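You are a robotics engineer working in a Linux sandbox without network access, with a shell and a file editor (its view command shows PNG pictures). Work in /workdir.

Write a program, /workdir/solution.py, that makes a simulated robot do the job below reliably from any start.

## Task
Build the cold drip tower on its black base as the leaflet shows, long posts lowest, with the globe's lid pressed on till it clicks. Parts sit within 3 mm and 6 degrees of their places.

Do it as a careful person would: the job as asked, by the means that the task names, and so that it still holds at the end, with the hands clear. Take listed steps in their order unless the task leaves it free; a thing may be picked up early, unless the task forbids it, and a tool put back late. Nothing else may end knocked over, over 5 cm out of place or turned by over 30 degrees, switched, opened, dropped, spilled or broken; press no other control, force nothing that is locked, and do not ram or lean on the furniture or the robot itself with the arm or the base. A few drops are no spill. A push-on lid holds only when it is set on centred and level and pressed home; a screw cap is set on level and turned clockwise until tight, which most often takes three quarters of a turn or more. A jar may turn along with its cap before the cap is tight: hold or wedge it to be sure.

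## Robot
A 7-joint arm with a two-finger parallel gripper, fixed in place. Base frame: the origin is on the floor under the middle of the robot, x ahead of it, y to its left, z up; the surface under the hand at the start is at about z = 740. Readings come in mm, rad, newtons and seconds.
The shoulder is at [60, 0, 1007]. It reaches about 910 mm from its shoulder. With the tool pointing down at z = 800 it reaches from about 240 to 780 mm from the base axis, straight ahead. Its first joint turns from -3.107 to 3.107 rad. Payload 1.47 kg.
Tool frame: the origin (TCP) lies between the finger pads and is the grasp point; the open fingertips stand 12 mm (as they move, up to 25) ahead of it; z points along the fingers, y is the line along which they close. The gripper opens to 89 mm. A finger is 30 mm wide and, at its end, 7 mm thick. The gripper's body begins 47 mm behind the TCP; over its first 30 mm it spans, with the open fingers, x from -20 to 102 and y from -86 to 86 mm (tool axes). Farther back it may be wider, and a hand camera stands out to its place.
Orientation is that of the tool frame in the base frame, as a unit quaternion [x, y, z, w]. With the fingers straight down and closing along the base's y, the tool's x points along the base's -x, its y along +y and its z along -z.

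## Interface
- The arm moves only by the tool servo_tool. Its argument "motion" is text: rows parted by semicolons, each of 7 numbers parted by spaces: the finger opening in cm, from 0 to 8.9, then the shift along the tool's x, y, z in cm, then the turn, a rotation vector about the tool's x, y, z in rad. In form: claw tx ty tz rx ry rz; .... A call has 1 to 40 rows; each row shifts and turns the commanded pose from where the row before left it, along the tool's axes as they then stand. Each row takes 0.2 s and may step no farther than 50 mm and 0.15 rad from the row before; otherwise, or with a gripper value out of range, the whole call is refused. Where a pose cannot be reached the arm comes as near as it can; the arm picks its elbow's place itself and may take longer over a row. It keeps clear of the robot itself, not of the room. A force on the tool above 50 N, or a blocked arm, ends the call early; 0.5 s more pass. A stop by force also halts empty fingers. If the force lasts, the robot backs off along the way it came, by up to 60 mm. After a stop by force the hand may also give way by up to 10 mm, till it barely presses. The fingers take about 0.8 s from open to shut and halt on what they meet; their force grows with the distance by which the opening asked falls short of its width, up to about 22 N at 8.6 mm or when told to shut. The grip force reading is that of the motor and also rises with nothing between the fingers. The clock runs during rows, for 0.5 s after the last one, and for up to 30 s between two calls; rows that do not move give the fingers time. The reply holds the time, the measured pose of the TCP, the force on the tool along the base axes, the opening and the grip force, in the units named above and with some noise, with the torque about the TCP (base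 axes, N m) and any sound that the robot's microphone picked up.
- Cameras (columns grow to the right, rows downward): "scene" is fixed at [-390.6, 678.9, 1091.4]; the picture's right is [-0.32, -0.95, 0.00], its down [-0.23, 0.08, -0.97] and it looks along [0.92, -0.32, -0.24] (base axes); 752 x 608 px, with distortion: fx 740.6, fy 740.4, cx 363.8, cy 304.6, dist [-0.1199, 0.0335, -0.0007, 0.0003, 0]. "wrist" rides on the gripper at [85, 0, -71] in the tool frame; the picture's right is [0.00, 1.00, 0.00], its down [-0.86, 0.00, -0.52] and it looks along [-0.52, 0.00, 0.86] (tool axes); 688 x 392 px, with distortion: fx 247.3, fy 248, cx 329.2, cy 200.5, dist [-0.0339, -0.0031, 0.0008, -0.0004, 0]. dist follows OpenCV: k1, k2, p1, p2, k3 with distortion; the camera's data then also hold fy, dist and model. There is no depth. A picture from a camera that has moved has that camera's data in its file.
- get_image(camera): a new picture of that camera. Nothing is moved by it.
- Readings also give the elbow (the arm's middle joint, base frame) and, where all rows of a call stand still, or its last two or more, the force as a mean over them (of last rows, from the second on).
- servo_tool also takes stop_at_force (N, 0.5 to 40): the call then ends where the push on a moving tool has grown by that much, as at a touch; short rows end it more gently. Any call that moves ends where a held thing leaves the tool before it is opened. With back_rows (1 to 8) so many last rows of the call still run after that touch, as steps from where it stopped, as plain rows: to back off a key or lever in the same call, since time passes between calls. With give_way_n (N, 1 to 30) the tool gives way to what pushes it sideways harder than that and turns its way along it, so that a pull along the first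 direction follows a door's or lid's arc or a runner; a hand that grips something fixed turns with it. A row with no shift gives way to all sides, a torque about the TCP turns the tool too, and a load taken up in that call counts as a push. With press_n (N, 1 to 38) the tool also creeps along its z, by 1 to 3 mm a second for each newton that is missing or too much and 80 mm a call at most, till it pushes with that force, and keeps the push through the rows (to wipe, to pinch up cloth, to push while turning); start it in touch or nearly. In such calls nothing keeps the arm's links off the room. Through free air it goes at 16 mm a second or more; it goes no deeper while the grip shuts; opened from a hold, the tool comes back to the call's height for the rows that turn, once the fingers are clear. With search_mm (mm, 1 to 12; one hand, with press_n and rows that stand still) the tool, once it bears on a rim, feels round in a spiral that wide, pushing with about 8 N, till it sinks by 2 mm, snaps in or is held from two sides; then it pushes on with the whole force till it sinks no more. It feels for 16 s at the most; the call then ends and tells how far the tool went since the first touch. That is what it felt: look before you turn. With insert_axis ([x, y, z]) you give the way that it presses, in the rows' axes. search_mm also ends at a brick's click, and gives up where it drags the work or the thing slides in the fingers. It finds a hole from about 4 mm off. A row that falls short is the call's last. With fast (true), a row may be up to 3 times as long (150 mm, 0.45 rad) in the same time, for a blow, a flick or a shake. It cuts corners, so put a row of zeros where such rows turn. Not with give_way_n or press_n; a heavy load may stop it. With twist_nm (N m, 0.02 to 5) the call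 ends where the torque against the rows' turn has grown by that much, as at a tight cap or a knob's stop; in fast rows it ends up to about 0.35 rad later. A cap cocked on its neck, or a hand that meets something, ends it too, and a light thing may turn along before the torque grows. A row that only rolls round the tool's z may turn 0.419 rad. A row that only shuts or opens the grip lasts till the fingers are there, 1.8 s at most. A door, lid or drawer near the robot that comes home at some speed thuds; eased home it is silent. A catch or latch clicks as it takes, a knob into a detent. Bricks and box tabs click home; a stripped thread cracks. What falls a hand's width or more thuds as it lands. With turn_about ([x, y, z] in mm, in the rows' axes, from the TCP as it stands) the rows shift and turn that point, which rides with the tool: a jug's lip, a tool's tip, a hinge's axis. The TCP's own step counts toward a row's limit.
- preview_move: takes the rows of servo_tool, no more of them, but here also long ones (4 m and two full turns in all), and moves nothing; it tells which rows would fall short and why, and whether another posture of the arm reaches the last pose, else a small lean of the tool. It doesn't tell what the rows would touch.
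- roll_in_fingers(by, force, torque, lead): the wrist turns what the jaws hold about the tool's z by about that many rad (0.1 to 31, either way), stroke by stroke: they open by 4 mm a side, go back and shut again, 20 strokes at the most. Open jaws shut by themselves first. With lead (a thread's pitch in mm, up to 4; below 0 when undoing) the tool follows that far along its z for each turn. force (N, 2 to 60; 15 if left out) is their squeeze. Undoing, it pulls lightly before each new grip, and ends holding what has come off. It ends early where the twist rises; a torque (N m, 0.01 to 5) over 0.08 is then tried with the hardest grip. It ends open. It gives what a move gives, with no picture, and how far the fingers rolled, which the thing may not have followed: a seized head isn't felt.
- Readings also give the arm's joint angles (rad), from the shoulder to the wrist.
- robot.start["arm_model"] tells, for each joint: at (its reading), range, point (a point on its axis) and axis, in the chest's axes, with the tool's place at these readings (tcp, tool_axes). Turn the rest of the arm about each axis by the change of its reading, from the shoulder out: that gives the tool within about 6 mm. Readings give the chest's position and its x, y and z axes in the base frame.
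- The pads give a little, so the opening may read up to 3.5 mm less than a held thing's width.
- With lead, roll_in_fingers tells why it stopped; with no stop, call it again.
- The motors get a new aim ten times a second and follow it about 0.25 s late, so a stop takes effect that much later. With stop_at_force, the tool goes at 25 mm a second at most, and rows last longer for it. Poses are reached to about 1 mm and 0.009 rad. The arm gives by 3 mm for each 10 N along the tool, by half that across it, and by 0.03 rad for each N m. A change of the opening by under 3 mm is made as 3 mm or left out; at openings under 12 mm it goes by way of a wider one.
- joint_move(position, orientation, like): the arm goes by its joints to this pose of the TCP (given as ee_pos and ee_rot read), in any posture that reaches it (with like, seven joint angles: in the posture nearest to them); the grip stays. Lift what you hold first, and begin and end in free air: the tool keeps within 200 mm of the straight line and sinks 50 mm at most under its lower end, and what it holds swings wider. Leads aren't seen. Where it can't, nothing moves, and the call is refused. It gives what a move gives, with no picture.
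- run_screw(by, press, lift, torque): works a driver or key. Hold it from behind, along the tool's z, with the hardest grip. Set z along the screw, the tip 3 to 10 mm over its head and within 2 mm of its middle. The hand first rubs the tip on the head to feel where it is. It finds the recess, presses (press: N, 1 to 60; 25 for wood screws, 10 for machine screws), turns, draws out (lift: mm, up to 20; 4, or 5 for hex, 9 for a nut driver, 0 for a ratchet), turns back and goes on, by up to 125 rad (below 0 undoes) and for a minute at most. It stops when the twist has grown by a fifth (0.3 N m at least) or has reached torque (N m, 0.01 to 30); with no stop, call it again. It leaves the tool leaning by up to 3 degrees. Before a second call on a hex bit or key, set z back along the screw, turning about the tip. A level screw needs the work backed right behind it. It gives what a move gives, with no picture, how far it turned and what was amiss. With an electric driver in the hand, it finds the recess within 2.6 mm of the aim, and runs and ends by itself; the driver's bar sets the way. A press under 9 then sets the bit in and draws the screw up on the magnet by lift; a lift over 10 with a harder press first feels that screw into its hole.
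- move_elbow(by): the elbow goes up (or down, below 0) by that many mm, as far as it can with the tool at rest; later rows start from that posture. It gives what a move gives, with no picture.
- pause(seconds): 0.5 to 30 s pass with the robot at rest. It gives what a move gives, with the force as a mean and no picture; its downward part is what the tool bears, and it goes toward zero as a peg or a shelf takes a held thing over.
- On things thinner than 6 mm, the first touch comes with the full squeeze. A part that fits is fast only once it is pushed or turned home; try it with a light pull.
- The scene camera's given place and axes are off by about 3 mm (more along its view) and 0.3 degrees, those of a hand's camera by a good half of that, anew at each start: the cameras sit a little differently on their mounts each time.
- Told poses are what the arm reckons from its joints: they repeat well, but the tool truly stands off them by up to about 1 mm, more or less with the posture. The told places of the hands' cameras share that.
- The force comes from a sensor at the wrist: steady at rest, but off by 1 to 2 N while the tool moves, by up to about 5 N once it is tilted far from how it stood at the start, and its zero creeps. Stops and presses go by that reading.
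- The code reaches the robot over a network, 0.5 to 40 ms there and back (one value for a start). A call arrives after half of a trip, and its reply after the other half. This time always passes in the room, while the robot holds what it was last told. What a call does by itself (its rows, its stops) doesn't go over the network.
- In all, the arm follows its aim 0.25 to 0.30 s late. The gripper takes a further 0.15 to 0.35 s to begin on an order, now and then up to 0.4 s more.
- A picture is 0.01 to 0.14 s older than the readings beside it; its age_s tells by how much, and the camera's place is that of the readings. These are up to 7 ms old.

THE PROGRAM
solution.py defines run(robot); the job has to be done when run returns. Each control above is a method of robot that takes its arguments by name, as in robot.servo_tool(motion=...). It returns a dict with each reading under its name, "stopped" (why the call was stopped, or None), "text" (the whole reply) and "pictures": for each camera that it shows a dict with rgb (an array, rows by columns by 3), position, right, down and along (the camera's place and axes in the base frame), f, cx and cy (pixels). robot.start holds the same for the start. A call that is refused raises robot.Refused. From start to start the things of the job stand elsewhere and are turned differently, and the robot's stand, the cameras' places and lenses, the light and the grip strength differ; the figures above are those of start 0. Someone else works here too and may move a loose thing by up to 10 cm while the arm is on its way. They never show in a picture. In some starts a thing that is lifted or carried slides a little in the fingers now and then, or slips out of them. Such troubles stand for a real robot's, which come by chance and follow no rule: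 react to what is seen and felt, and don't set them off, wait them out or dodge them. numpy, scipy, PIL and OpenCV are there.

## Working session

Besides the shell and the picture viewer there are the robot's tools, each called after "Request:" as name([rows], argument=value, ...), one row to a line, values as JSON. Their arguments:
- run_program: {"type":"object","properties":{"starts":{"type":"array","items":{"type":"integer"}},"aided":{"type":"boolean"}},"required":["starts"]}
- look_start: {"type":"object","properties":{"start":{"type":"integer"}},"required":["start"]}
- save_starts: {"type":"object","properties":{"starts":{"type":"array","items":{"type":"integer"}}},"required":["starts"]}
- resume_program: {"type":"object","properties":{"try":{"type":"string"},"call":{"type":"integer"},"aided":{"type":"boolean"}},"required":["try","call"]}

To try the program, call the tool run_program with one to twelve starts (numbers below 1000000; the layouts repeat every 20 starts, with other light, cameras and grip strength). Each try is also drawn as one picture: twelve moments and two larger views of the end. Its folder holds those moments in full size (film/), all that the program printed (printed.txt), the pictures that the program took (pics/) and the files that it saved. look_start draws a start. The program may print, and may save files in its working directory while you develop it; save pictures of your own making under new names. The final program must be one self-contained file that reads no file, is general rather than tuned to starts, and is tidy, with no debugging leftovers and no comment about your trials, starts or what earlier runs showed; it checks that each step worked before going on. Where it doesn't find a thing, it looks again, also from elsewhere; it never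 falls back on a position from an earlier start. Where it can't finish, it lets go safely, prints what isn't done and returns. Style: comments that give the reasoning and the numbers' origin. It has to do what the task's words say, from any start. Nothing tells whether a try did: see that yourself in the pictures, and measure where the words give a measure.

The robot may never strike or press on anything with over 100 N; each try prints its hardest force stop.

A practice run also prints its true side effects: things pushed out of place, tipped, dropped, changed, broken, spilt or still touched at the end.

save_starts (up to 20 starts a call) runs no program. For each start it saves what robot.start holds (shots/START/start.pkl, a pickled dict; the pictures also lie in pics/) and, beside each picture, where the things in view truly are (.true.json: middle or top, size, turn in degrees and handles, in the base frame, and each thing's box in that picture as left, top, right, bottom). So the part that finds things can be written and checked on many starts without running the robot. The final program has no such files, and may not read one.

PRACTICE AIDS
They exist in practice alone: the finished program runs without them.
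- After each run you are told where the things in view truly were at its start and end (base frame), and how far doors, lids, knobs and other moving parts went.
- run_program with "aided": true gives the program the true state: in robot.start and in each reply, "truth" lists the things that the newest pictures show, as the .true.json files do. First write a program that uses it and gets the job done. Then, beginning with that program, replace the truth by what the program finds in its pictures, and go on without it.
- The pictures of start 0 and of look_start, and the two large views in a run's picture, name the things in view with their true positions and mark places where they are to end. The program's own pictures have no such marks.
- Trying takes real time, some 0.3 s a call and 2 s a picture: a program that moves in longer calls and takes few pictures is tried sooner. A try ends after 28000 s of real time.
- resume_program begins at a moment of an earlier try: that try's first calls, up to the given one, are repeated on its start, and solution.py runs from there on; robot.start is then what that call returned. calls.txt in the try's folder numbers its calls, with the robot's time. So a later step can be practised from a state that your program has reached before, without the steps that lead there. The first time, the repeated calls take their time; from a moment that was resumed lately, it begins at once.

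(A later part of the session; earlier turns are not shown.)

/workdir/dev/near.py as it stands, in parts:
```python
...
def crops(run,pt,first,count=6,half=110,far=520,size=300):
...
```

Request:
run_program(starts=[600,601,602,603,604,605,606,607,608,609,610,611])

```text
start 600: the program ran to its end; ended at 630 s after 338 calls; force stops 0; side effects: none; picture: runs/055_start600/film.png
truly, at the start (base frame, mm): tower base middle [493.0, 339.0, 754.0], turned 66.0 degrees; small carafe middle [784.0, 105.0, 777.0], turned -47.0 degrees; long post middle [114.0, 545.0, 809.0], turned -45.0 degrees; long post middle [156.0, 588.0, 809.0], turned -45.0 degrees; long post middle [199.0, 630.0, 809.0], turned -45.0 degrees; tower plate middle [223.0, 389.0, 746.0], turned 11.0 degrees; short post middle [156.0, 503.0, 791.0], turned -45.0 degrees; short post middle [199.0, 545.0, 791.0], turned -45.0 degrees; short post middle [241.0, 588.0, 791.0], turned -45.0 degrees; tower plate middle [381.0, 544.0, 746.0], turned -108.0 degrees; grounds cylinder middle [314.0, 227.0, 777.0], turned -146.0 degrees; filter disc middle [678.0, 7.0, 757.0], turned 58.0 degrees; drip spreader middle [716.0, 277.0, 748.0], turned -22.0 degrees; water globe middle [672.0, 167.0, 788.0], turned -107.0 degrees; drip valve rod middle [711.0, 67.0, 794.0], turned -45.0 degrees; globe lid middle [572.0, 18.0, 749.0], turned 157.0 degrees
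truly, at the end (base frame, mm): tower base middle [493.0, 339.0, 754.0], turned 66.0 degrees; small carafe middle [494.0, 338.0, 793.0], turned 9.0 degrees; long post middle [538.0, 371.0, 815.0], turned -90.0 degrees; long post middle [443.0, 362.0, 816.0], turned -79.0 degrees; long post middle [498.0, 284.0, 815.0], turned -69.0 degrees; tower plate middle [494.0, 339.0, 940.0], turned -54.0 degrees; short post middle [538.0, 371.0, 905.0], turned -89.0 degrees; short post middle [444.0, 362.0, 905.0], turned -129.0 degrees; short post middle [498.0, 283.0, 905.0], turned -40.0 degrees; tower plate middle [493.0, 339.0, 858.0], turned -174.0 degrees; grounds cylinder middle [494.0, 339.0, 873.0], turned -149.0 degrees; filter disc middle [494.0, 340.0, 884.0], turned 84.0 degrees; drip spreader middle [494.0, 339.0, 912.0], turned -8.0 degrees; water globe middle [494.0, 339.0, 973.0], turned -162.0 degrees; drip valve rod middle [494.0, 339.0, 1000.0], turned -12.0 degrees; globe lid middle [494.0, 339.0, 1023.0], turned -170.0 degrees
Setback: the globe slipped out of the fingers while on the way
The tower is built.

start 601: the program ran to its end; ended at 616 s after 344 calls; force stops 0; side effects: none; picture: runs/055_start601/film.png
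truly, at the start (base frame, mm): tower base middle [381.0, 323.0, 754.0], turned -21.0 degrees; small carafe middle [645.0, 200.0, 777.0], turned 82.0 degrees; long post middle [78.0, 581.0, 809.0], turned -45.0 degrees; long post middle [121.0, 623.0, 809.0], turned -45.0 degrees; long post middle [163.0, 665.0, 809.0], turned -45.0 degrees; tower plate middle [168.0, 421.0, 746.0], turned 44.0 degrees; short post middle [121.0, 538.0, 791.0], turned -45.0 degrees; short post middle [163.0, 581.0, 791.0], turned -45.0 degrees; short post middle [206.0, 623.0, 791.0], turned -45.0 degrees; tower plate middle [383.0, 657.0, 746.0], turned -25.0 degrees; grounds cylinder middle [555.0, 411.0, 777.0], turned 48.0 degrees; filter disc middle [539.0, 55.0, 757.0], turned 60.0 degrees; drip spreader middle [732.0, 127.0, 748.0], turned -49.0 degrees; water globe middle [581.0, 291.0, 801.0], turned -45.0 degrees; drip valve rod middle [675.0, 103.0, 794.0], turned -45.0 degrees; globe lid middle [478.0, 116.0, 749.0], turned 21.0 degrees
truly, at the end (base frame, mm): tower base middle [381.0, 323.0, 754.0], turned -21.0 degrees; small carafe middle [381.0, 325.0, 793.0], turned 111.0 degrees; long post middle [401.0, 375.0, 816.0], turned -86.0 degrees; long post middle [327.0, 315.0, 815.0], turned -75.0 degrees; tower plate middle [382.0, 324.0, 940.0], turned -21.0 degrees; short post middle [417.0, 280.0, 905.0], turned -156.0 degrees; short post middle [401.0, 376.0, 905.0], turned -76.0 degrees; short post middle [327.0, 315.0, 905.0], turned -95.0 degrees; tower plate middle [381.0, 324.0, 858.0], turned -141.0 degrees; grounds cylinder middle [382.0, 324.0, 873.0], turned 57.0 degrees; filter disc middle [382.0, 324.0, 884.0], turned 128.0 degrees; drip spreader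 middle [381.0, 325.0, 912.0], turned 5.0 degrees; water globe middle [382.0, 324.0, 973.0], turned -24.0 degrees; drip valve rod middle [382.0, 323.0, 1000.0], turned -7.0 degrees; globe lid middle [382.0, 324.0, 1023.0], turned 51.0 degrees
Setback: the long post slipped out of the fingers while on the way
The tower is built.

start 602: the program ran to its end; ended at 546 s after 302 calls; force stops 0; side effects: none; picture: runs/055_start602/film.png
truly, at the start (base frame, mm): tower base middle [492.0, 409.0, 754.0], turned -57.0 degrees; small carafe middle [805.0, 229.0, 777.0], turned -110.0 degrees; long post middle [149.0, 581.0, 809.0], turned -45.0 degrees; long post middle [192.0, 623.0, 809.0], turned -45.0 degrees; long post middle [234.0, 665.0, 809.0], turned -45.0 degrees; tower plate middle [268.0, 332.0, 746.0], turned 150.0 degrees; short post middle [192.0, 538.0, 791.0], turned -45.0 degrees; short post middle [234.0, 581.0, 791.0], turned -45.0 degrees; short post middle [276.0, 623.0, 791.0], turned -45.0 degrees; tower plate middle [420.0, 625.0, 746.0], turned -39.0 degrees; grounds cylinder middle [572.0, 23.0, 777.0], turned 97.0 degrees; filter disc middle [395.0, 234.0, 757.0], turned -120.0 degrees; drip spreader middle [710.0, 37.0, 748.0], turned 88.0 degrees; water globe middle [658.0, 160.0, 788.0], turned 97.0 degrees; drip valve rod middle [746.0, 103.0, 794.0], turned -45.0 degrees; globe lid middle [496.0, 110.0, 749.0], turned -124.0 degrees
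truly, at the end (base frame, mm): tower base middle [492.0, 409.0, 754.0], turned -57.0 degrees; small carafe middle [492.0, 409.0, 793.0], turned -46.0 degrees; long post middle [538.0, 439.0, 815.0], turned -82.0 degrees; long post middle [443.0, 434.0, 815.0], turned -72.0 degrees; long post middle [495.0, 354.0, 815.0], turned -122.0 degrees; tower plate middle [492.0, 409.0, 940.0], turned -178.0 degrees; short post middle [495.0, 353.0, 905.0], turned -52.0 degrees; short post middle [539.0, 439.0, 905.0], turned -72.0 degrees; short post middle [443.0, 435.0, 905.0], turned -122.0 degrees; tower plate middle [492.0, 409.0, 858.0], turned -177.0 degrees; grounds cylinder middle [491.0, 409.0, 873.0], turned 151.0 degrees; filter disc middle [492.0, 409.0, 884.0], turned -107.0 degrees; drip spreader middle [491.0, 409.0, 912.0], turned 141.0 degrees; water globe middle [491.0, 409.0, 973.0], turned 129.0 degrees; drip valve rod middle [491.0, 409.0, 1000.0], turned -12.0 degrees; globe lid middle [491.0, 409.0, 1023.0], turned -152.0 degrees
The tower is built.

start 603: the program ran to its end; ended at 688 s after 378 calls; force stops 0; side effects: none; picture: runs/055_start603/film.png
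truly, at the start (base frame, mm): tower base middle [408.0, 207.0, 754.0], turned -170.0 degrees; small carafe middle [792.0, 85.0, 777.0], turned 23.0 degrees; long post middle [149.0, 510.0, 809.0], turned -45.0 degrees; long post middle [192.0, 552.0, 809.0], turned -45.0 degrees; long post middle [234.0, 595.0, 809.0], turned -45.0 degrees; tower plate middle [291.0, 398.0, 746.0], turned 32.0 degrees; short post middle [192.0, 467.0, 791.0], turned -45.0 degrees; short post middle [234.0, 510.0, 791.0], turned -45.0 degrees; short post middle [276.0, 552.0, 791.0], turned -45.0 degrees; tower plate middle [482.0, 471.0, 746.0], turned 54.0 degrees; grounds cylinder middle [557.0, 295.0, 777.0], turned -103.0 degrees; filter disc middle [500.0, 74.0, 757.0], turned -117.0 degrees; drip spreader middle [588.0, -53.0, 748.0], turned 85.0 degrees; water globe middle [655.0, 54.0, 778.0], turned -31.0 degrees; drip valve rod middle [746.0, 32.0, 794.0], turned -45.0 degrees; globe lid middle [768.0, -24.0, 749.0], turned -120.0 degrees
truly, at the end (base frame, mm): tower base middle [408.0, 207.0, 754.0], turned -170.0 degrees; small carafe middle [408.0, 207.0, 793.0], turned 3.0 degrees; long post middle [450.0, 243.0, 815.0], turned -95.0 degrees; long post middle [356.0, 226.0, 815.0], turned -105.0 degrees; long post middle [418.0, 153.0, 815.0], turned -95.0 degrees; tower plate middle [408.0, 208.0, 940.0], turned -50.0 degrees; short post middle [451.0, 243.0, 905.0], turned -85.0 degrees; short post middle [356.0, 226.0, 905.0], turned -115.0 degrees; short post middle [418.0, 153.0, 905.0], turned -35.0 degrees; tower plate middle [408.0, 207.0, 858.0], turned 70.0 degrees; grounds cylinder middle [407.0, 208.0, 873.0], turned -103.0 degrees; filter disc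 middle [407.0, 209.0, 884.0], turned -95.0 degrees; drip spreader middle [407.0, 208.0, 912.0], turned 122.0 degrees; water globe middle [409.0, 207.0, 973.0], turned 17.0 degrees; drip valve rod middle [409.0, 208.0, 1000.0], turned -9.0 degrees; globe lid middle [409.0, 207.0, 1023.0], turned -141.0 degrees
Setback: the disc was not where it had been seen
Setback: the globe did not go into its place
The tower is built.

start 604: the program ran to its end; ended at 647 s after 331 calls; force stops 0; side effects: none; picture: runs/055_start604/film.png
truly, at the start (base frame, mm): tower base middle [534.0, 232.0, 754.0], turned -60.0 degrees; small carafe middle [823.0, -110.0, 777.0], turned 65.0 degrees; long post middle [184.0, 475.0, 809.0], turned -45.0 degrees; long post middle [227.0, 517.0, 809.0], turned -45.0 degrees; long post middle [269.0, 559.0, 809.0], turned -45.0 degrees; tower plate middle [362.0, 338.0, 746.0], turned -47.0 degrees; short post middle [227.0, 432.0, 791.0], turned -45.0 degrees; short post middle [269.0, 475.0, 791.0], turned -45.0 degrees; short post middle [312.0, 517.0, 791.0], turned -45.0 degrees; tower plate middle [511.0, 553.0, 746.0], turned 7.0 degrees; grounds cylinder middle [623.0, 121.0, 783.0], turned -45.0 degrees; filter disc middle [864.0, 5.0, 757.0], turned 174.0 degrees; drip spreader middle [457.0, 107.0, 748.0], turned -138.0 degrees; water globe middle [607.0, 405.0, 788.0], turned -76.0 degrees; drip valve rod middle [782.0, -3.0, 794.0], turned -45.0 degrees; globe lid middle [530.0, 19.0, 749.0], turned 156.0 degrees
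truly, at the end (base frame, mm): tower base middle [534.0, 232.0, 754.0], turned -60.0 degrees; small carafe middle [535.0, 231.0, 793.0], turned 64.0 degrees; long post middle [582.0, 259.0, 815.0], turned -95.0 degrees; long post middle [487.0, 260.0, 815.0], turned -65.0 degrees; long post middle [534.0, 176.0, 815.0], turned -106.0 degrees; tower plate middle [534.0, 232.0, 940.0], turned -60.0 degrees; short post middle [582.0, 259.0, 905.0], turned -85.0 degrees; short post middle [486.0, 260.0, 905.0], turned -126.0 degrees; short post middle [534.0, 176.0, 905.0], turned -35.0 degrees; tower plate middle [534.0, 231.0, 858.0], turned -60.0 degrees; grounds cylinder middle [534.0, 232.0, 873.0], turned -5.0 degrees; filter disc middle [535.0, 232.0, 884.0], turned 173.0 degrees; drip spreader middle [534.0, 232.0, 912.0], turned -119.0 degrees; water globe middle [535.0, 232.0, 973.0], turned -66.0 degrees; drip valve rod middle [534.0, 232.0, 1001.0], turned -16.0 degrees; globe lid middle [534.0, 232.0, 1024.0], turned -174.0 degrees
Setback: the disc was not where it had been seen
The tower is built.

start 605: the program ran to its end; ended at 584 s after 315 calls; force stops 0; side effects: none; picture: runs/055_start605/film.png
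truly, at the start (base frame, mm): tower base middle [565.0, 12.0, 754.0], turned 18.0 degrees; small carafe middle [425.0, -195.0, 777.0], turned -15.0 degrees; long post middle [416.0, 455.0, 809.0], turned -90.0 degrees; long post middle [476.0, 455.0, 809.0], turned -90.0 degrees; long post middle [536.0, 455.0, 809.0], turned -90.0 degrees; tower plate middle [433.0, 224.0, 746.0], turned -75.0 degrees; short post middle [416.0, 395.0, 791.0], turned -90.0 degrees; short post middle [476.0, 395.0, 791.0], turned -90.0 degrees; short post middle [536.0, 395.0, 791.0], turned -90.0 degrees; tower plate middle [667.0, 252.0, 746.0], turned -39.0 degrees; grounds cylinder middle [386.0, -297.0, 777.0], turned 41.0 degrees; filter disc middle [415.0, -44.0, 757.0], turned 44.0 degrees; drip spreader middle [605.0, -396.0, 748.0], turned -35.0 degrees; water globe middle [550.0, 209.0, 788.0], turned -119.0 degrees; drip valve rod middle [500.0, -305.0, 794.0], turned -90.0 degrees; globe lid middle [367.0, 40.0, 749.0], turned 174.0 degrees
truly, at the end (base frame, mm): tower base middle [565.0, 12.0, 754.0], turned 18.0 degrees; small carafe middle [566.0, 13.0, 793.0], turned 11.0 degrees; long post middle [548.0, 65.0, 816.0], turned -122.0 degrees; long post middle [529.0, -29.0, 815.0], turned -162.0 degrees; long post middle [620.0, 1.0, 815.0], turned -131.0 degrees; tower plate middle [566.0, 13.0, 940.0], turned -102.0 degrees; short post middle [620.0, 1.0, 905.0], turned -142.0 degrees; short post middle [548.0, 66.0, 905.0], turned 179.0 degrees; short post middle [529.0, -29.0, 905.0], turned -102.0 degrees; tower plate middle [566.0, 13.0, 858.0], turned -102.0 degrees; grounds cylinder middle [567.0, 13.0, 873.0], turned 80.0 degrees; filter disc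 middle [568.0, 13.0, 884.0], turned 92.0 degrees; drip spreader middle [567.0, 13.0, 912.0], turned -17.0 degrees; water globe middle [565.0, 12.0, 973.0], turned -141.0 degrees; drip valve rod middle [565.0, 12.0, 1000.0], turned -62.0 degrees; globe lid middle [565.0, 12.0, 1023.0], turned 152.0 degrees
Setback: the carafe was not where it had been seen
The tower is built.

start 606: the program ran to its end; ended at 601 s after 324 calls; force stops 0; side effects: none; picture: runs/055_start606/film.png
truly, at the start (base frame, mm): tower base middle [526.0, -2.0, 754.0], turned -94.0 degrees; small carafe middle [589.0, -257.0, 777.0], turned 106.0 degrees; long post middle [466.0, 405.0, 809.0], turned -90.0 degrees; long post middle [526.0, 405.0, 809.0], turned -90.0 degrees; long post middle [586.0, 405.0, 809.0], turned -90.0 degrees; tower plate middle [456.0, 218.0, 746.0], turned -72.0 degrees; short post middle [466.0, 345.0, 791.0], turned -90.0 degrees; short post middle [526.0, 345.0, 791.0], turned -90.0 degrees; short post middle [586.0, 345.0, 791.0], turned -90.0 degrees; tower plate middle [725.0, 179.0, 746.0], turned -17.0 degrees; grounds cylinder middle [665.0, -49.0, 777.0], turned -94.0 degrees; filter disc middle [481.0, -336.0, 757.0], turned -127.0 degrees; drip spreader middle [650.0, -434.0, 748.0], turned 100.0 degrees; water globe middle [349.0, -165.0, 788.0], turned -37.0 degrees; drip valve rod middle [550.0, -355.0, 794.0], turned -90.0 degrees; globe lid middle [376.0, -16.0, 749.0], turned 27.0 degrees
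truly, at the end (base frame, mm): tower base middle [526.0, -2.0, 754.0], turned -94.0 degrees; small carafe middle [527.0, -1.0, 793.0], turned 132.0 degrees; long post middle [581.0, -6.0, 815.0], turned -134.0 degrees; long post middle [502.0, 48.0, 815.0], turned -125.0 degrees; long post middle [495.0, -47.0, 815.0], turned -144.0 degrees; tower plate middle [526.0, -2.0, 940.0], turned 146.0 degrees; short post middle [582.0, -6.0, 905.0], turned -135.0 degrees; short post middle [503.0, 48.0, 905.0], turned -175.0 degrees; short post middle [495.0, -48.0, 905.0], turned -84.0 degrees; tower plate middle [526.0, -2.0, 858.0], turned -95.0 degrees; grounds cylinder middle [527.0, -2.0, 873.0], turned -98.0 degrees; filter disc middle [527.0, -2.0, 884.0], turned -81.0 degrees; drip spreader middle [527.0, -1.0, 912.0], turned 126.0 degrees; water globe middle [527.0, -1.0, 973.0], turned -12.0 degrees; drip valve rod middle [527.0, -1.0, 1001.0], turned -55.0 degrees; globe lid middle [527.0, -1.0, 1024.0], turned 63.0 degrees
Setback: the fingers shut to 0 mm at the disc
The tower is built.

start 607: the program ran to its end; ended at 619 s after 349 calls; force stops 0; side effects: none; picture: runs/055_start607/film.png
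truly, at the start (base frame, mm): tower base middle [553.0, 434.0, 754.0], turned -6.0 degrees; small carafe middle [665.0, 192.0, 777.0], turned 22.0 degrees; long post middle [184.0, 616.0, 809.0], turned -45.0 degrees; long post middle [227.0, 658.0, 809.0], turned -45.0 degrees; long post middle [269.0, 701.0, 809.0], turned -45.0 degrees; tower plate middle [260.0, 451.0, 746.0], turned -43.0 degrees; short post middle [227.0, 574.0, 791.0], turned -45.0 degrees; short post middle [269.0, 616.0, 791.0], turned -45.0 degrees; short post middle [312.0, 658.0, 791.0], turned -45.0 degrees; tower plate middle [401.0, 601.0, 746.0], turned 41.0 degrees; grounds cylinder middle [372.0, 370.0, 777.0], turned -137.0 degrees; filter disc middle [824.0, 180.0, 757.0], turned 95.0 degrees; drip spreader middle [510.0, 186.0, 748.0], turned 84.0 degrees; water globe middle [687.0, 326.0, 801.0], turned -45.0 degrees; drip valve rod middle [781.0, 138.0, 794.0], turned -45.0 degrees; globe lid middle [581.0, 107.0, 749.0], turned -73.0 degrees
truly, at the end (base frame, mm): tower base middle [553.0, 434.0, 754.0], turned -6.0 degrees; small carafe middle [553.0, 435.0, 793.0], turned 37.0 degrees; long post middle [559.0, 489.0, 815.0], turned -81.0 degrees; long post middle [503.0, 411.0, 815.0], turned -51.0 degrees; long post middle [598.0, 402.0, 815.0], turned -111.0 degrees; tower plate middle [553.0, 434.0, 940.0], turned -6.0 degrees; short post middle [599.0, 401.0, 905.0], turned -111.0 degrees; short post middle [559.0, 489.0, 905.0], turned -51.0 degrees; short post middle [503.0, 411.0, 905.0], turned -71.0 degrees; tower plate middle [553.0, 434.0, 858.0], turned -6.0 degrees; grounds cylinder middle [553.0, 435.0, 873.0], turned -145.0 degrees; filter disc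 middle [553.0, 435.0, 884.0], turned -133.0 degrees; drip spreader middle [554.0, 435.0, 912.0], turned 57.0 degrees; water globe middle [553.0, 433.0, 973.0], turned -31.0 degrees; drip valve rod middle [554.0, 434.0, 1000.0], turned 9.0 degrees; globe lid middle [553.0, 433.0, 1023.0], turned 11.0 degrees
The tower is built.

start 608: the program ran to its end; ended at 739 s after 408 calls; force stops 0; side effects: none; picture: runs/055_start608/film.png
truly, at the start (base frame, mm): tower base middle [358.0, 355.0, 754.0], turned -42.0 degrees; small carafe middle [479.0, 55.0, 777.0], turned -87.0 degrees; long post middle [43.0, 616.0, 809.0], turned -45.0 degrees; long post middle [85.0, 658.0, 809.0], turned -45.0 degrees; long post middle [128.0, 701.0, 809.0], turned -45.0 degrees; tower plate middle [140.0, 422.0, 746.0], turned -6.0 degrees; short post middle [85.0, 573.0, 791.0], turned -45.0 degrees; short post middle [128.0, 616.0, 791.0], turned -45.0 degrees; short post middle [170.0, 658.0, 791.0], turned -45.0 degrees; tower plate middle [297.0, 583.0, 746.0], turned 153.0 degrees; grounds cylinder middle [555.0, 154.0, 777.0], turned 151.0 degrees; filter disc middle [419.0, 223.0, 757.0], turned 124.0 degrees; drip spreader middle [589.0, 1.0, 748.0], turned -76.0 degrees; water globe middle [658.0, 265.0, 788.0], turned -157.0 degrees; drip valve rod middle [640.0, 138.0, 794.0], turned -45.0 degrees; globe lid middle [503.0, 516.0, 749.0], turned -57.0 degrees
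truly, at the end (base frame, mm): tower base middle [358.0, 355.0, 754.0], turned -42.0 degrees; small carafe middle [359.0, 355.0, 793.0], turned -59.0 degrees; long post middle [395.0, 397.0, 815.0], turned -86.0 degrees; long post middle [304.0, 366.0, 815.0], turned -76.0 degrees; long post middle [376.0, 303.0, 815.0], turned -84.0 degrees; tower plate middle [358.0, 355.0, 940.0], turned -42.0 degrees; short post middle [376.0, 302.0, 905.0], turned -47.0 degrees; short post middle [395.0, 397.0, 905.0], turned -76.0 degrees; short post middle [304.0, 366.0, 905.0], turned -117.0 degrees; tower plate middle [358.0, 355.0, 858.0], turned 78.0 degrees; grounds cylinder middle [358.0, 356.0, 873.0], turned 180.0 degrees; filter disc middle [359.0, 356.0, 884.0], turned 131.0 degrees; drip spreader middle [359.0, 356.0, 912.0], turned 3.0 degrees; water globe middle [358.0, 356.0, 973.0], turned -129.0 degrees; drip valve rod middle [358.0, 356.0, 1000.0], turned -6.0 degrees; globe lid middle [358.0, 356.0, 1023.0], turned -110.0 degrees
Setback: the long post slid 22 mm in the fingers
Setback: the spreader slipped out of the fingers while lifting it
Setback: the spreader slipped out of the fingers while on the way
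Setback: the globe did not go into its place
The tower is built.

start 609: the program ran to its end; ended at 1068 s after 589 calls; force stops 0; side effects: none; picture: runs/055_start609/film.png
truly, at the start (base frame, mm): tower base middle [489.0, 403.0, 754.0], turned -45.0 degrees; small carafe middle [490.0, 131.0, 777.0], turned -79.0 degrees; long post middle [78.0, 581.0, 809.0], turned -45.0 degrees; long post middle [121.0, 623.0, 809.0], turned -45.0 degrees; long post middle [163.0, 665.0, 809.0], turned -45.0 degrees; tower plate middle [305.0, 284.0, 746.0], turned -152.0 degrees; short post middle [121.0, 538.0, 791.0], turned -45.0 degrees; short post middle [163.0, 581.0, 791.0], turned -45.0 degrees; short post middle [206.0, 623.0, 791.0], turned -45.0 degrees; tower plate middle [356.0, 552.0, 746.0], turned -138.0 degrees; grounds cylinder middle [669.0, 178.0, 777.0], turned 147.0 degrees; filter disc middle [759.0, 121.0, 757.0], turned -178.0 degrees; drip spreader middle [358.0, 137.0, 748.0], turned -32.0 degrees; water globe middle [581.0, 291.0, 801.0], turned -45.0 degrees; drip valve rod middle [675.0, 103.0, 794.0], turned -45.0 degrees; globe lid middle [516.0, 9.0, 749.0], turned -120.0 degrees
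truly, at the end (base frame, mm): tower base middle [489.0, 403.0, 754.0], turned -45.0 degrees; small carafe middle [489.0, 403.0, 793.0], turned -53.0 degrees; long post middle [504.0, 350.0, 816.0], turned -88.0 degrees; long post middle [528.0, 442.0, 815.0], turned -80.0 degrees; long post middle [436.0, 417.0, 815.0], turned -70.0 degrees; tower plate middle [489.0, 403.0, 940.0], turned -165.0 degrees; short post middle [528.0, 442.0, 905.0], turned -80.0 degrees; short post middle [437.0, 418.0, 905.0], turned -110.0 degrees; short post middle [504.0, 349.0, 905.0], turned -40.0 degrees; tower plate middle [489.0, 403.0, 858.0], turned -165.0 degrees; grounds cylinder middle [490.0, 402.0, 873.0], turned 153.0 degrees; filter disc middle [490.0, 403.0, 884.0], turned -152.0 degrees; drip spreader middle [490.0, 402.0, 912.0], turned -7.0 degrees; water globe middle [490.0, 403.0, 973.0], turned -71.0 degrees; drip valve rod middle [490.0, 402.0, 1000.0], turned -10.0 degrees; globe lid middle [490.0, 403.0, 1023.0], turned -135.0 degrees
Setback: the long post slipped out of the fingers while on the way
Setback: while lining it up: the arm fell short
Setback: the long post did not go into its place
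Setback: the plate slipped out of the fingers while on the way
Setback: the plate slipped out of the fingers while lifting it
Setback: the globe did not go into its place
The tower is built.

start 610: the program ran to its end; ended at 510 s after 288 calls; force stops 0; side effects: none; picture: runs/055_start610/film.png
truly, at the start (base frame, mm): tower base middle [453.0, 398.0, 754.0], turned -29.0 degrees; small carafe middle [683.0, 212.0, 777.0], turned 59.0 degrees; long post middle [78.0, 581.0, 809.0], turned -45.0 degrees; long post middle [121.0, 623.0, 809.0], turned -45.0 degrees; long post middle [163.0, 665.0, 809.0], turned -45.0 degrees; tower plate middle [151.0, 417.0, 746.0], turned -49.0 degrees; short post middle [121.0, 538.0, 791.0], turned -45.0 degrees; short post middle [163.0, 581.0, 791.0], turned -45.0 degrees; short post middle [206.0, 623.0, 791.0], turned -45.0 degrees; tower plate middle [287.0, 548.0, 746.0], turned 131.0 degrees; grounds cylinder middle [330.0, 271.0, 777.0], turned 141.0 degrees; filter disc middle [478.0, 52.0, 757.0], turned -64.0 degrees; drip spreader middle [535.0, 123.0, 748.0], turned -150.0 degrees; water globe middle [580.0, 291.0, 801.0], turned -45.0 degrees; drip valve rod middle [675.0, 103.0, 794.0], turned -45.0 degrees; globe lid middle [276.0, 338.0, 749.0], turned 22.0 degrees
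truly, at the end (base frame, mm): tower base middle [453.0, 398.0, 754.0], turned -29.0 degrees; small carafe middle [452.0, 398.0, 793.0], turned 79.0 degrees; long post middle [480.0, 446.0, 815.0], turned -85.0 degrees; long post middle [398.0, 397.0, 815.0], turned -84.0 degrees; long post middle [482.0, 351.0, 815.0], turned -74.0 degrees; tower plate middle [453.0, 398.0, 940.0], turned -149.0 degrees; short post middle [480.0, 447.0, 905.0], turned -75.0 degrees; short post middle [398.0, 398.0, 905.0], turned -104.0 degrees; short post middle [482.0, 350.0, 905.0], turned -25.0 degrees; tower plate middle [453.0, 398.0, 858.0], turned 91.0 degrees; grounds cylinder middle [454.0, 399.0, 873.0], turned 130.0 degrees; filter disc middle [455.0, 399.0, 884.0], turned -33.0 degrees; drip spreader middle [455.0, 398.0, 912.0], turned -78.0 degrees; water globe middle [454.0, 399.0, 973.0], turned -34.0 degrees; drip valve rod middle [453.0, 399.0, 1000.0], turned -14.0 degrees; globe lid middle [454.0, 399.0, 1023.0], turned 3.0 degrees
The tower is built.

start 611: the program ran to its end; ended at 697 s after 389 calls; force stops 0; side effects: none; picture: runs/055_start611/film.png
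truly, at the start (base frame, mm): tower base middle [376.0, 337.0, 754.0], turned 9.0 degrees; small carafe middle [585.0, 159.0, 777.0], turned 145.0 degrees; long post middle [114.0, 616.0, 809.0], turned -45.0 degrees; long post middle [156.0, 658.0, 809.0], turned -45.0 degrees; long post middle [199.0, 701.0, 809.0], turned -45.0 degrees; tower plate middle [215.0, 475.0, 746.0], turned -37.0 degrees; short post middle [156.0, 573.0, 791.0], turned -45.0 degrees; short post middle [199.0, 616.0, 791.0], turned -45.0 degrees; short post middle [241.0, 658.0, 791.0], turned -45.0 degrees; tower plate middle [494.0, 570.0, 746.0], turned 133.0 degrees; grounds cylinder middle [715.0, 261.0, 777.0], turned -17.0 degrees; filter disc middle [590.0, 388.0, 757.0], turned 5.0 degrees; drip spreader middle [715.0, 14.0, 748.0], turned -168.0 degrees; water globe middle [484.0, 505.0, 800.0], turned 86.0 degrees; drip valve rod middle [711.0, 138.0, 794.0], turned -45.0 degrees; globe lid middle [413.0, 150.0, 749.0], turned 145.0 degrees
truly, at the end (base frame, mm): tower base middle [376.0, 337.0, 754.0], turned 9.0 degrees; small carafe middle [376.0, 337.0, 793.0], turned 164.0 degrees; long post middle [368.0, 391.0, 815.0], turned -67.0 degrees; long post middle [333.0, 302.0, 815.0], turned -56.0 degrees; long post middle [428.0, 316.0, 815.0], turned -116.0 degrees; tower plate middle [376.0, 337.0, 940.0], turned -111.0 degrees; short post middle [368.0, 392.0, 905.0], turned -46.0 degrees; short post middle [333.0, 303.0, 905.0], turned -77.0 degrees; short post middle [428.0, 317.0, 905.0], turned -107.0 degrees; tower plate middle [376.0, 337.0, 858.0], turned 128.0 degrees; grounds cylinder middle [376.0, 336.0, 873.0], turned 11.0 degrees; filter disc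 middle [377.0, 337.0, 884.0], turned -85.0 degrees; drip spreader middle [376.0, 337.0, 912.0], turned -119.0 degrees; water globe middle [377.0, 337.0, 973.0], turned 85.0 degrees; drip valve rod middle [376.0, 337.0, 1000.0], turned -7.0 degrees; globe lid middle [377.0, 337.0, 1023.0], turned 173.0 degrees
Setback: the plate did not go into its place
Setback: the disc did not go into its place
Setback: the disc did not go into its place
The tower is built.
```

```bash
cd /workdir && ls runs/055_start601 runs/055_start601/film && ls runs/055_start601/pics | tail -30 && cat runs/055_start601/printed.txt | tail -40 && cmp solution.py dev/final_055.py && echo same
```

```text
runs/055_start601:
calls.txt
film
film.png
pics
printed.txt
solution.py

runs/055_start601/film:
00_0s.png
01_25s.png
02_56s.png
03_93s.png
04_123s.png
05_153s.png
06_209s.png
07_263s.png
08_330s.png
09_417s.png
10_519s.png
11_616s.png
316_wrist.json
316_wrist.png
318_wrist.json
318_wrist.png
326_wrist.json
326_wrist.png
329_wrist.json
329_wrist.png
334_wrist.json
334_wrist.png
336_wrist.json
336_wrist.png
343_wrist.json
343_wrist.png
347_wrist.json
347_wrist.png
352_wrist.json
352_wrist.png
354_wrist.json
354_wrist.png
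362_wrist.json
362_wrist.png
371_wrist.json
371_wrist.png
376_wrist.json
376_wrist.png
378_wrist.json
378_wrist.png
387_wrist.json
387_wrist.png
Setback: the long post slipped out of the fingers while on the way
The tower is built.
same
```

```bash
cd /workdir && cat dev/near.py | head -80; ls runs | tail -15
```

```text
# crops of a run's wrist pictures round a point: near.py RUN x y z first [count] [half-size mm]
import sys,json,glob,cv2,numpy as np
def crops(run,pt,first,count=6,half=110,far=520,size=300):
    out=[];names=[]
    for f in sorted(glob.glob(f'/workdir/runs/{run}/pics/*_wrist.json')):
        n=int(f.split('/')[-1].split('_')[0])
        if n<first: continue
        j=json.load(open(f)); d=np.array(pt)-j['position']
        x,y,z=[d@np.array(j[k]) for k in('right','down','along')]
        if z<40 or np.linalg.norm(d)>far: continue
        u,v=j['cx']+j['f']*x/z,j['cy']+j['f']*y/z
        if not(30<u<650 and 15<v<330): continue
        im=cv2.imread(f[:-4]+'png'); r=int(half*j['f']/z)
        c=cv2.getRectSubPix(im,(2*r,2*r),(float(u),float(v))); c=cv2.resize(c,(size,size),interpolation=cv2.INTER_CUBIC)
        cv2.putText(c,str(n),(4,16),0,0.5,(0,0,255),1); out.append(c); names.append(n)
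        if len(out)==count: break
    out+=[np.zeros((size,size,3),np.uint8)]*(count-len(out))
    return np.hstack(out)
052_start513
053_start521
054_start513
055_start600
055_start601
055_start602
055_start603
055_start604
055_start605
055_start606
055_start607
055_start608
055_start609
055_start610
055_start611
```

View /workdir/runs/055_start601/film.png

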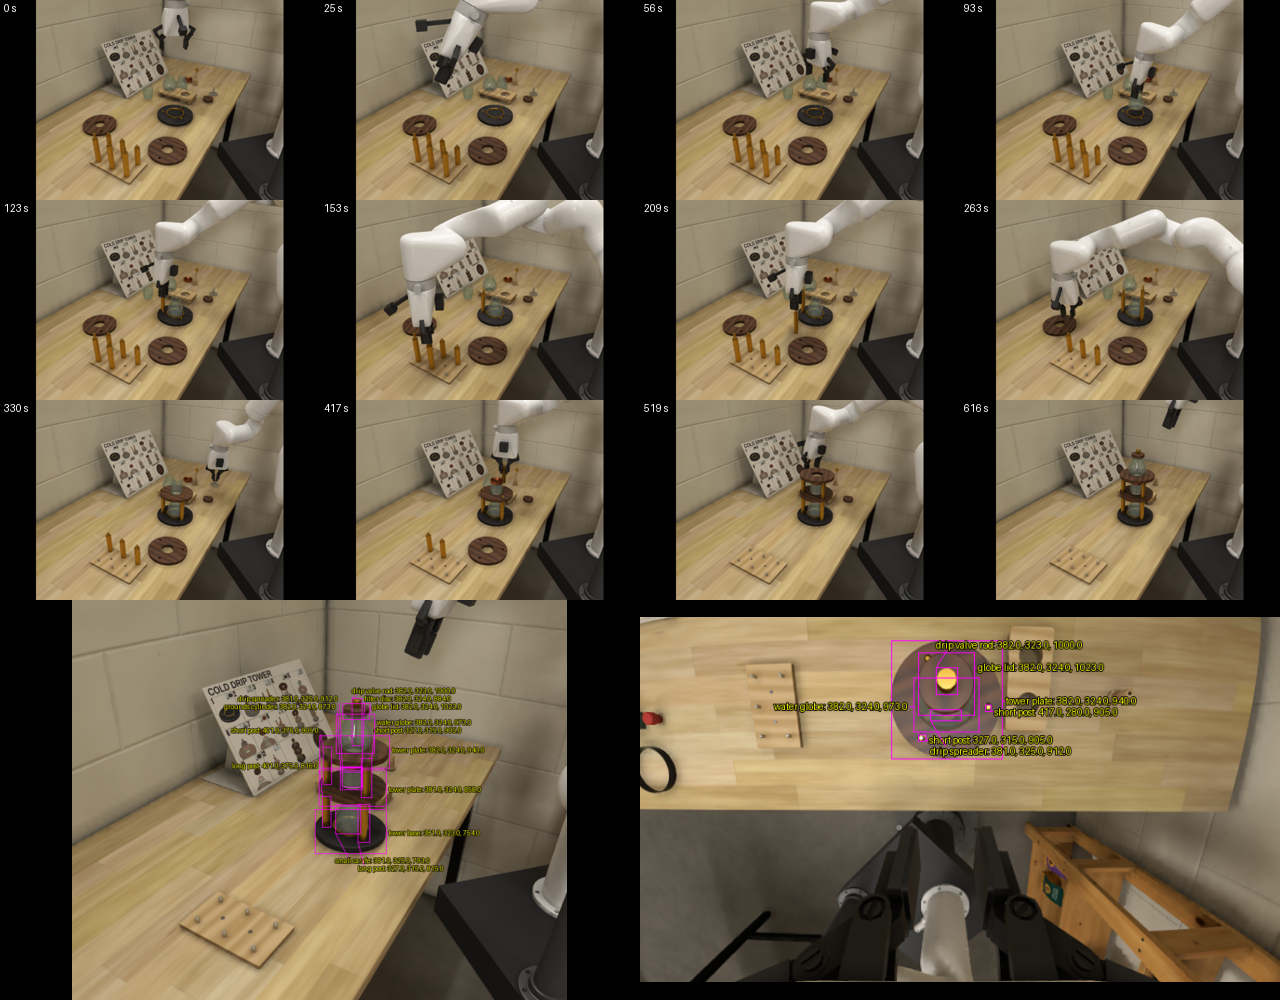

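```bash
cd /workdir && ls runs/055_start601/pics/*.png | xargs -n1 basename | tr '\n' ' '; python -c "
import sys; sys.path.insert(0,'dev')
from near import crops
import cv2,numpy as np
a=crops('055_start601',(416,281,815),150,6,130)
b=crops('055_start601',(416,281,815),250,6,130)
cv2.imwrite('/tmp/c601.png',np.vstack([a,b]))
"
```

```text
000_scene.png 000_wrist.png 004_wrist.png 006_wrist.png 009_wrist.png 011_wrist.png 014_wrist.png 016_wrist.png 019_wrist.png 021_wrist.png 024_wrist.png 026_wrist.png 029_wrist.png 032_wrist.png 034_wrist.png 037_wrist.png 042_wrist.png 048_wrist.png 051_wrist.png 060_wrist.png 064_wrist.png 070_wrist.png 072_wrist.png 094_wrist.png 098_wrist.png 103_wrist.png 108_wrist.png 111_wrist.png 113_wrist.png 115_wrist.png 118_wrist.png 120_wrist.png 123_wrist.png 127_wrist.png 133_wrist.png 135_wrist.png 141_wrist.png 145_wrist.png 150_wrist.png 153_wrist.png 161_wrist.png 165_wrist.png 171_wrist.png 174_wrist.png 182_wrist.png 186_wrist.png 191_wrist.png 193_wrist.png 199_wrist.png 202_wrist.png 208_wrist.png 210_wrist.png 219_wrist.png 222_wrist.png 230_wrist.png 234_wrist.png 242_wrist.png 246_wrist.png 251_wrist.png 253_wrist.png 266_wrist.png 269_wrist.png 278_wrist.png 280_wrist.png 288_wrist.png 291_wrist.png 297_wrist.png 299_wrist.png 307_wrist.png 311_wrist.png 316_wrist.png 318_wrist.png 326_wrist.png 329_wrist.png 334_wrist.png 336_wrist.png 343_wrist.png 347_wrist.png 352_wrist.png 354_wrist.png 362_wrist.png 371_wrist.png 376_wrist.png 378_wrist.png 387_wrist.png 
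```

View /tmp/c601.png

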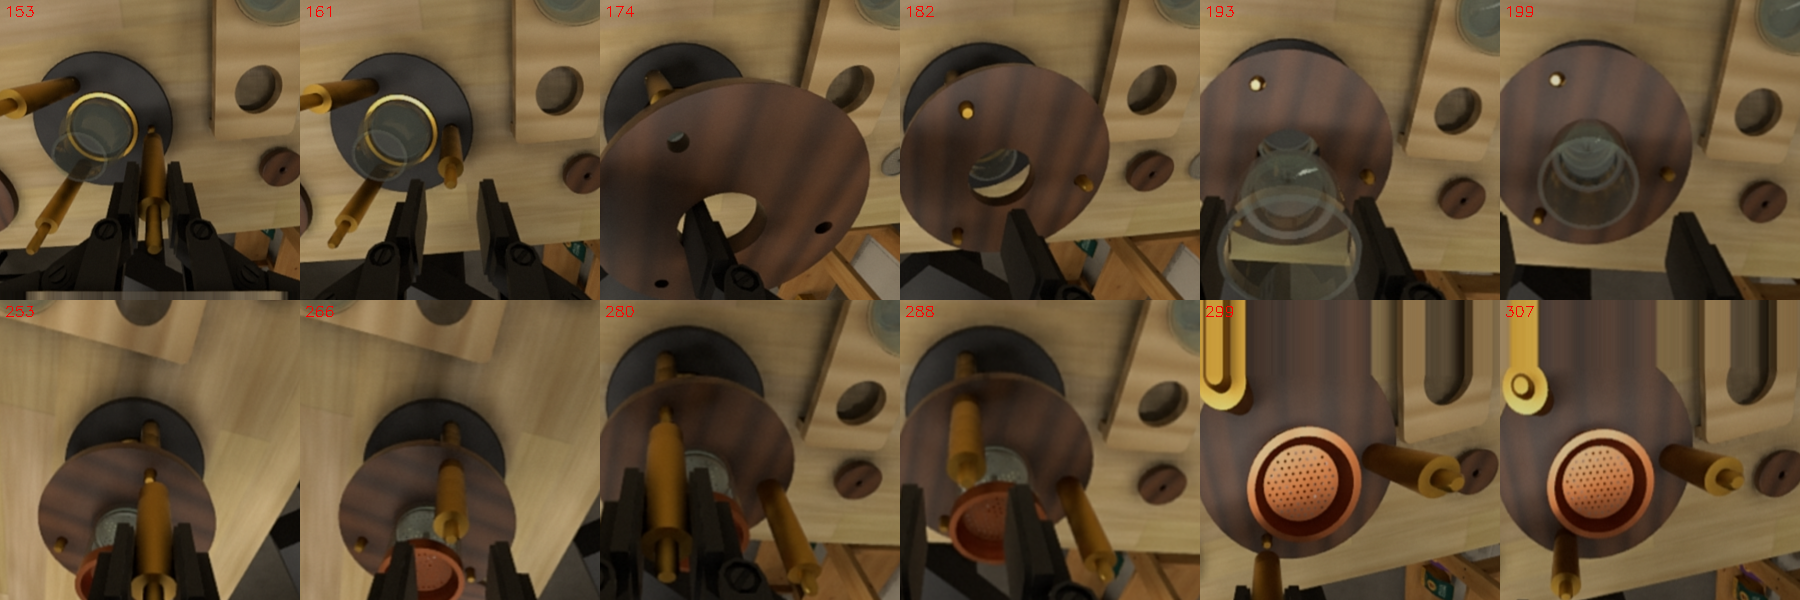

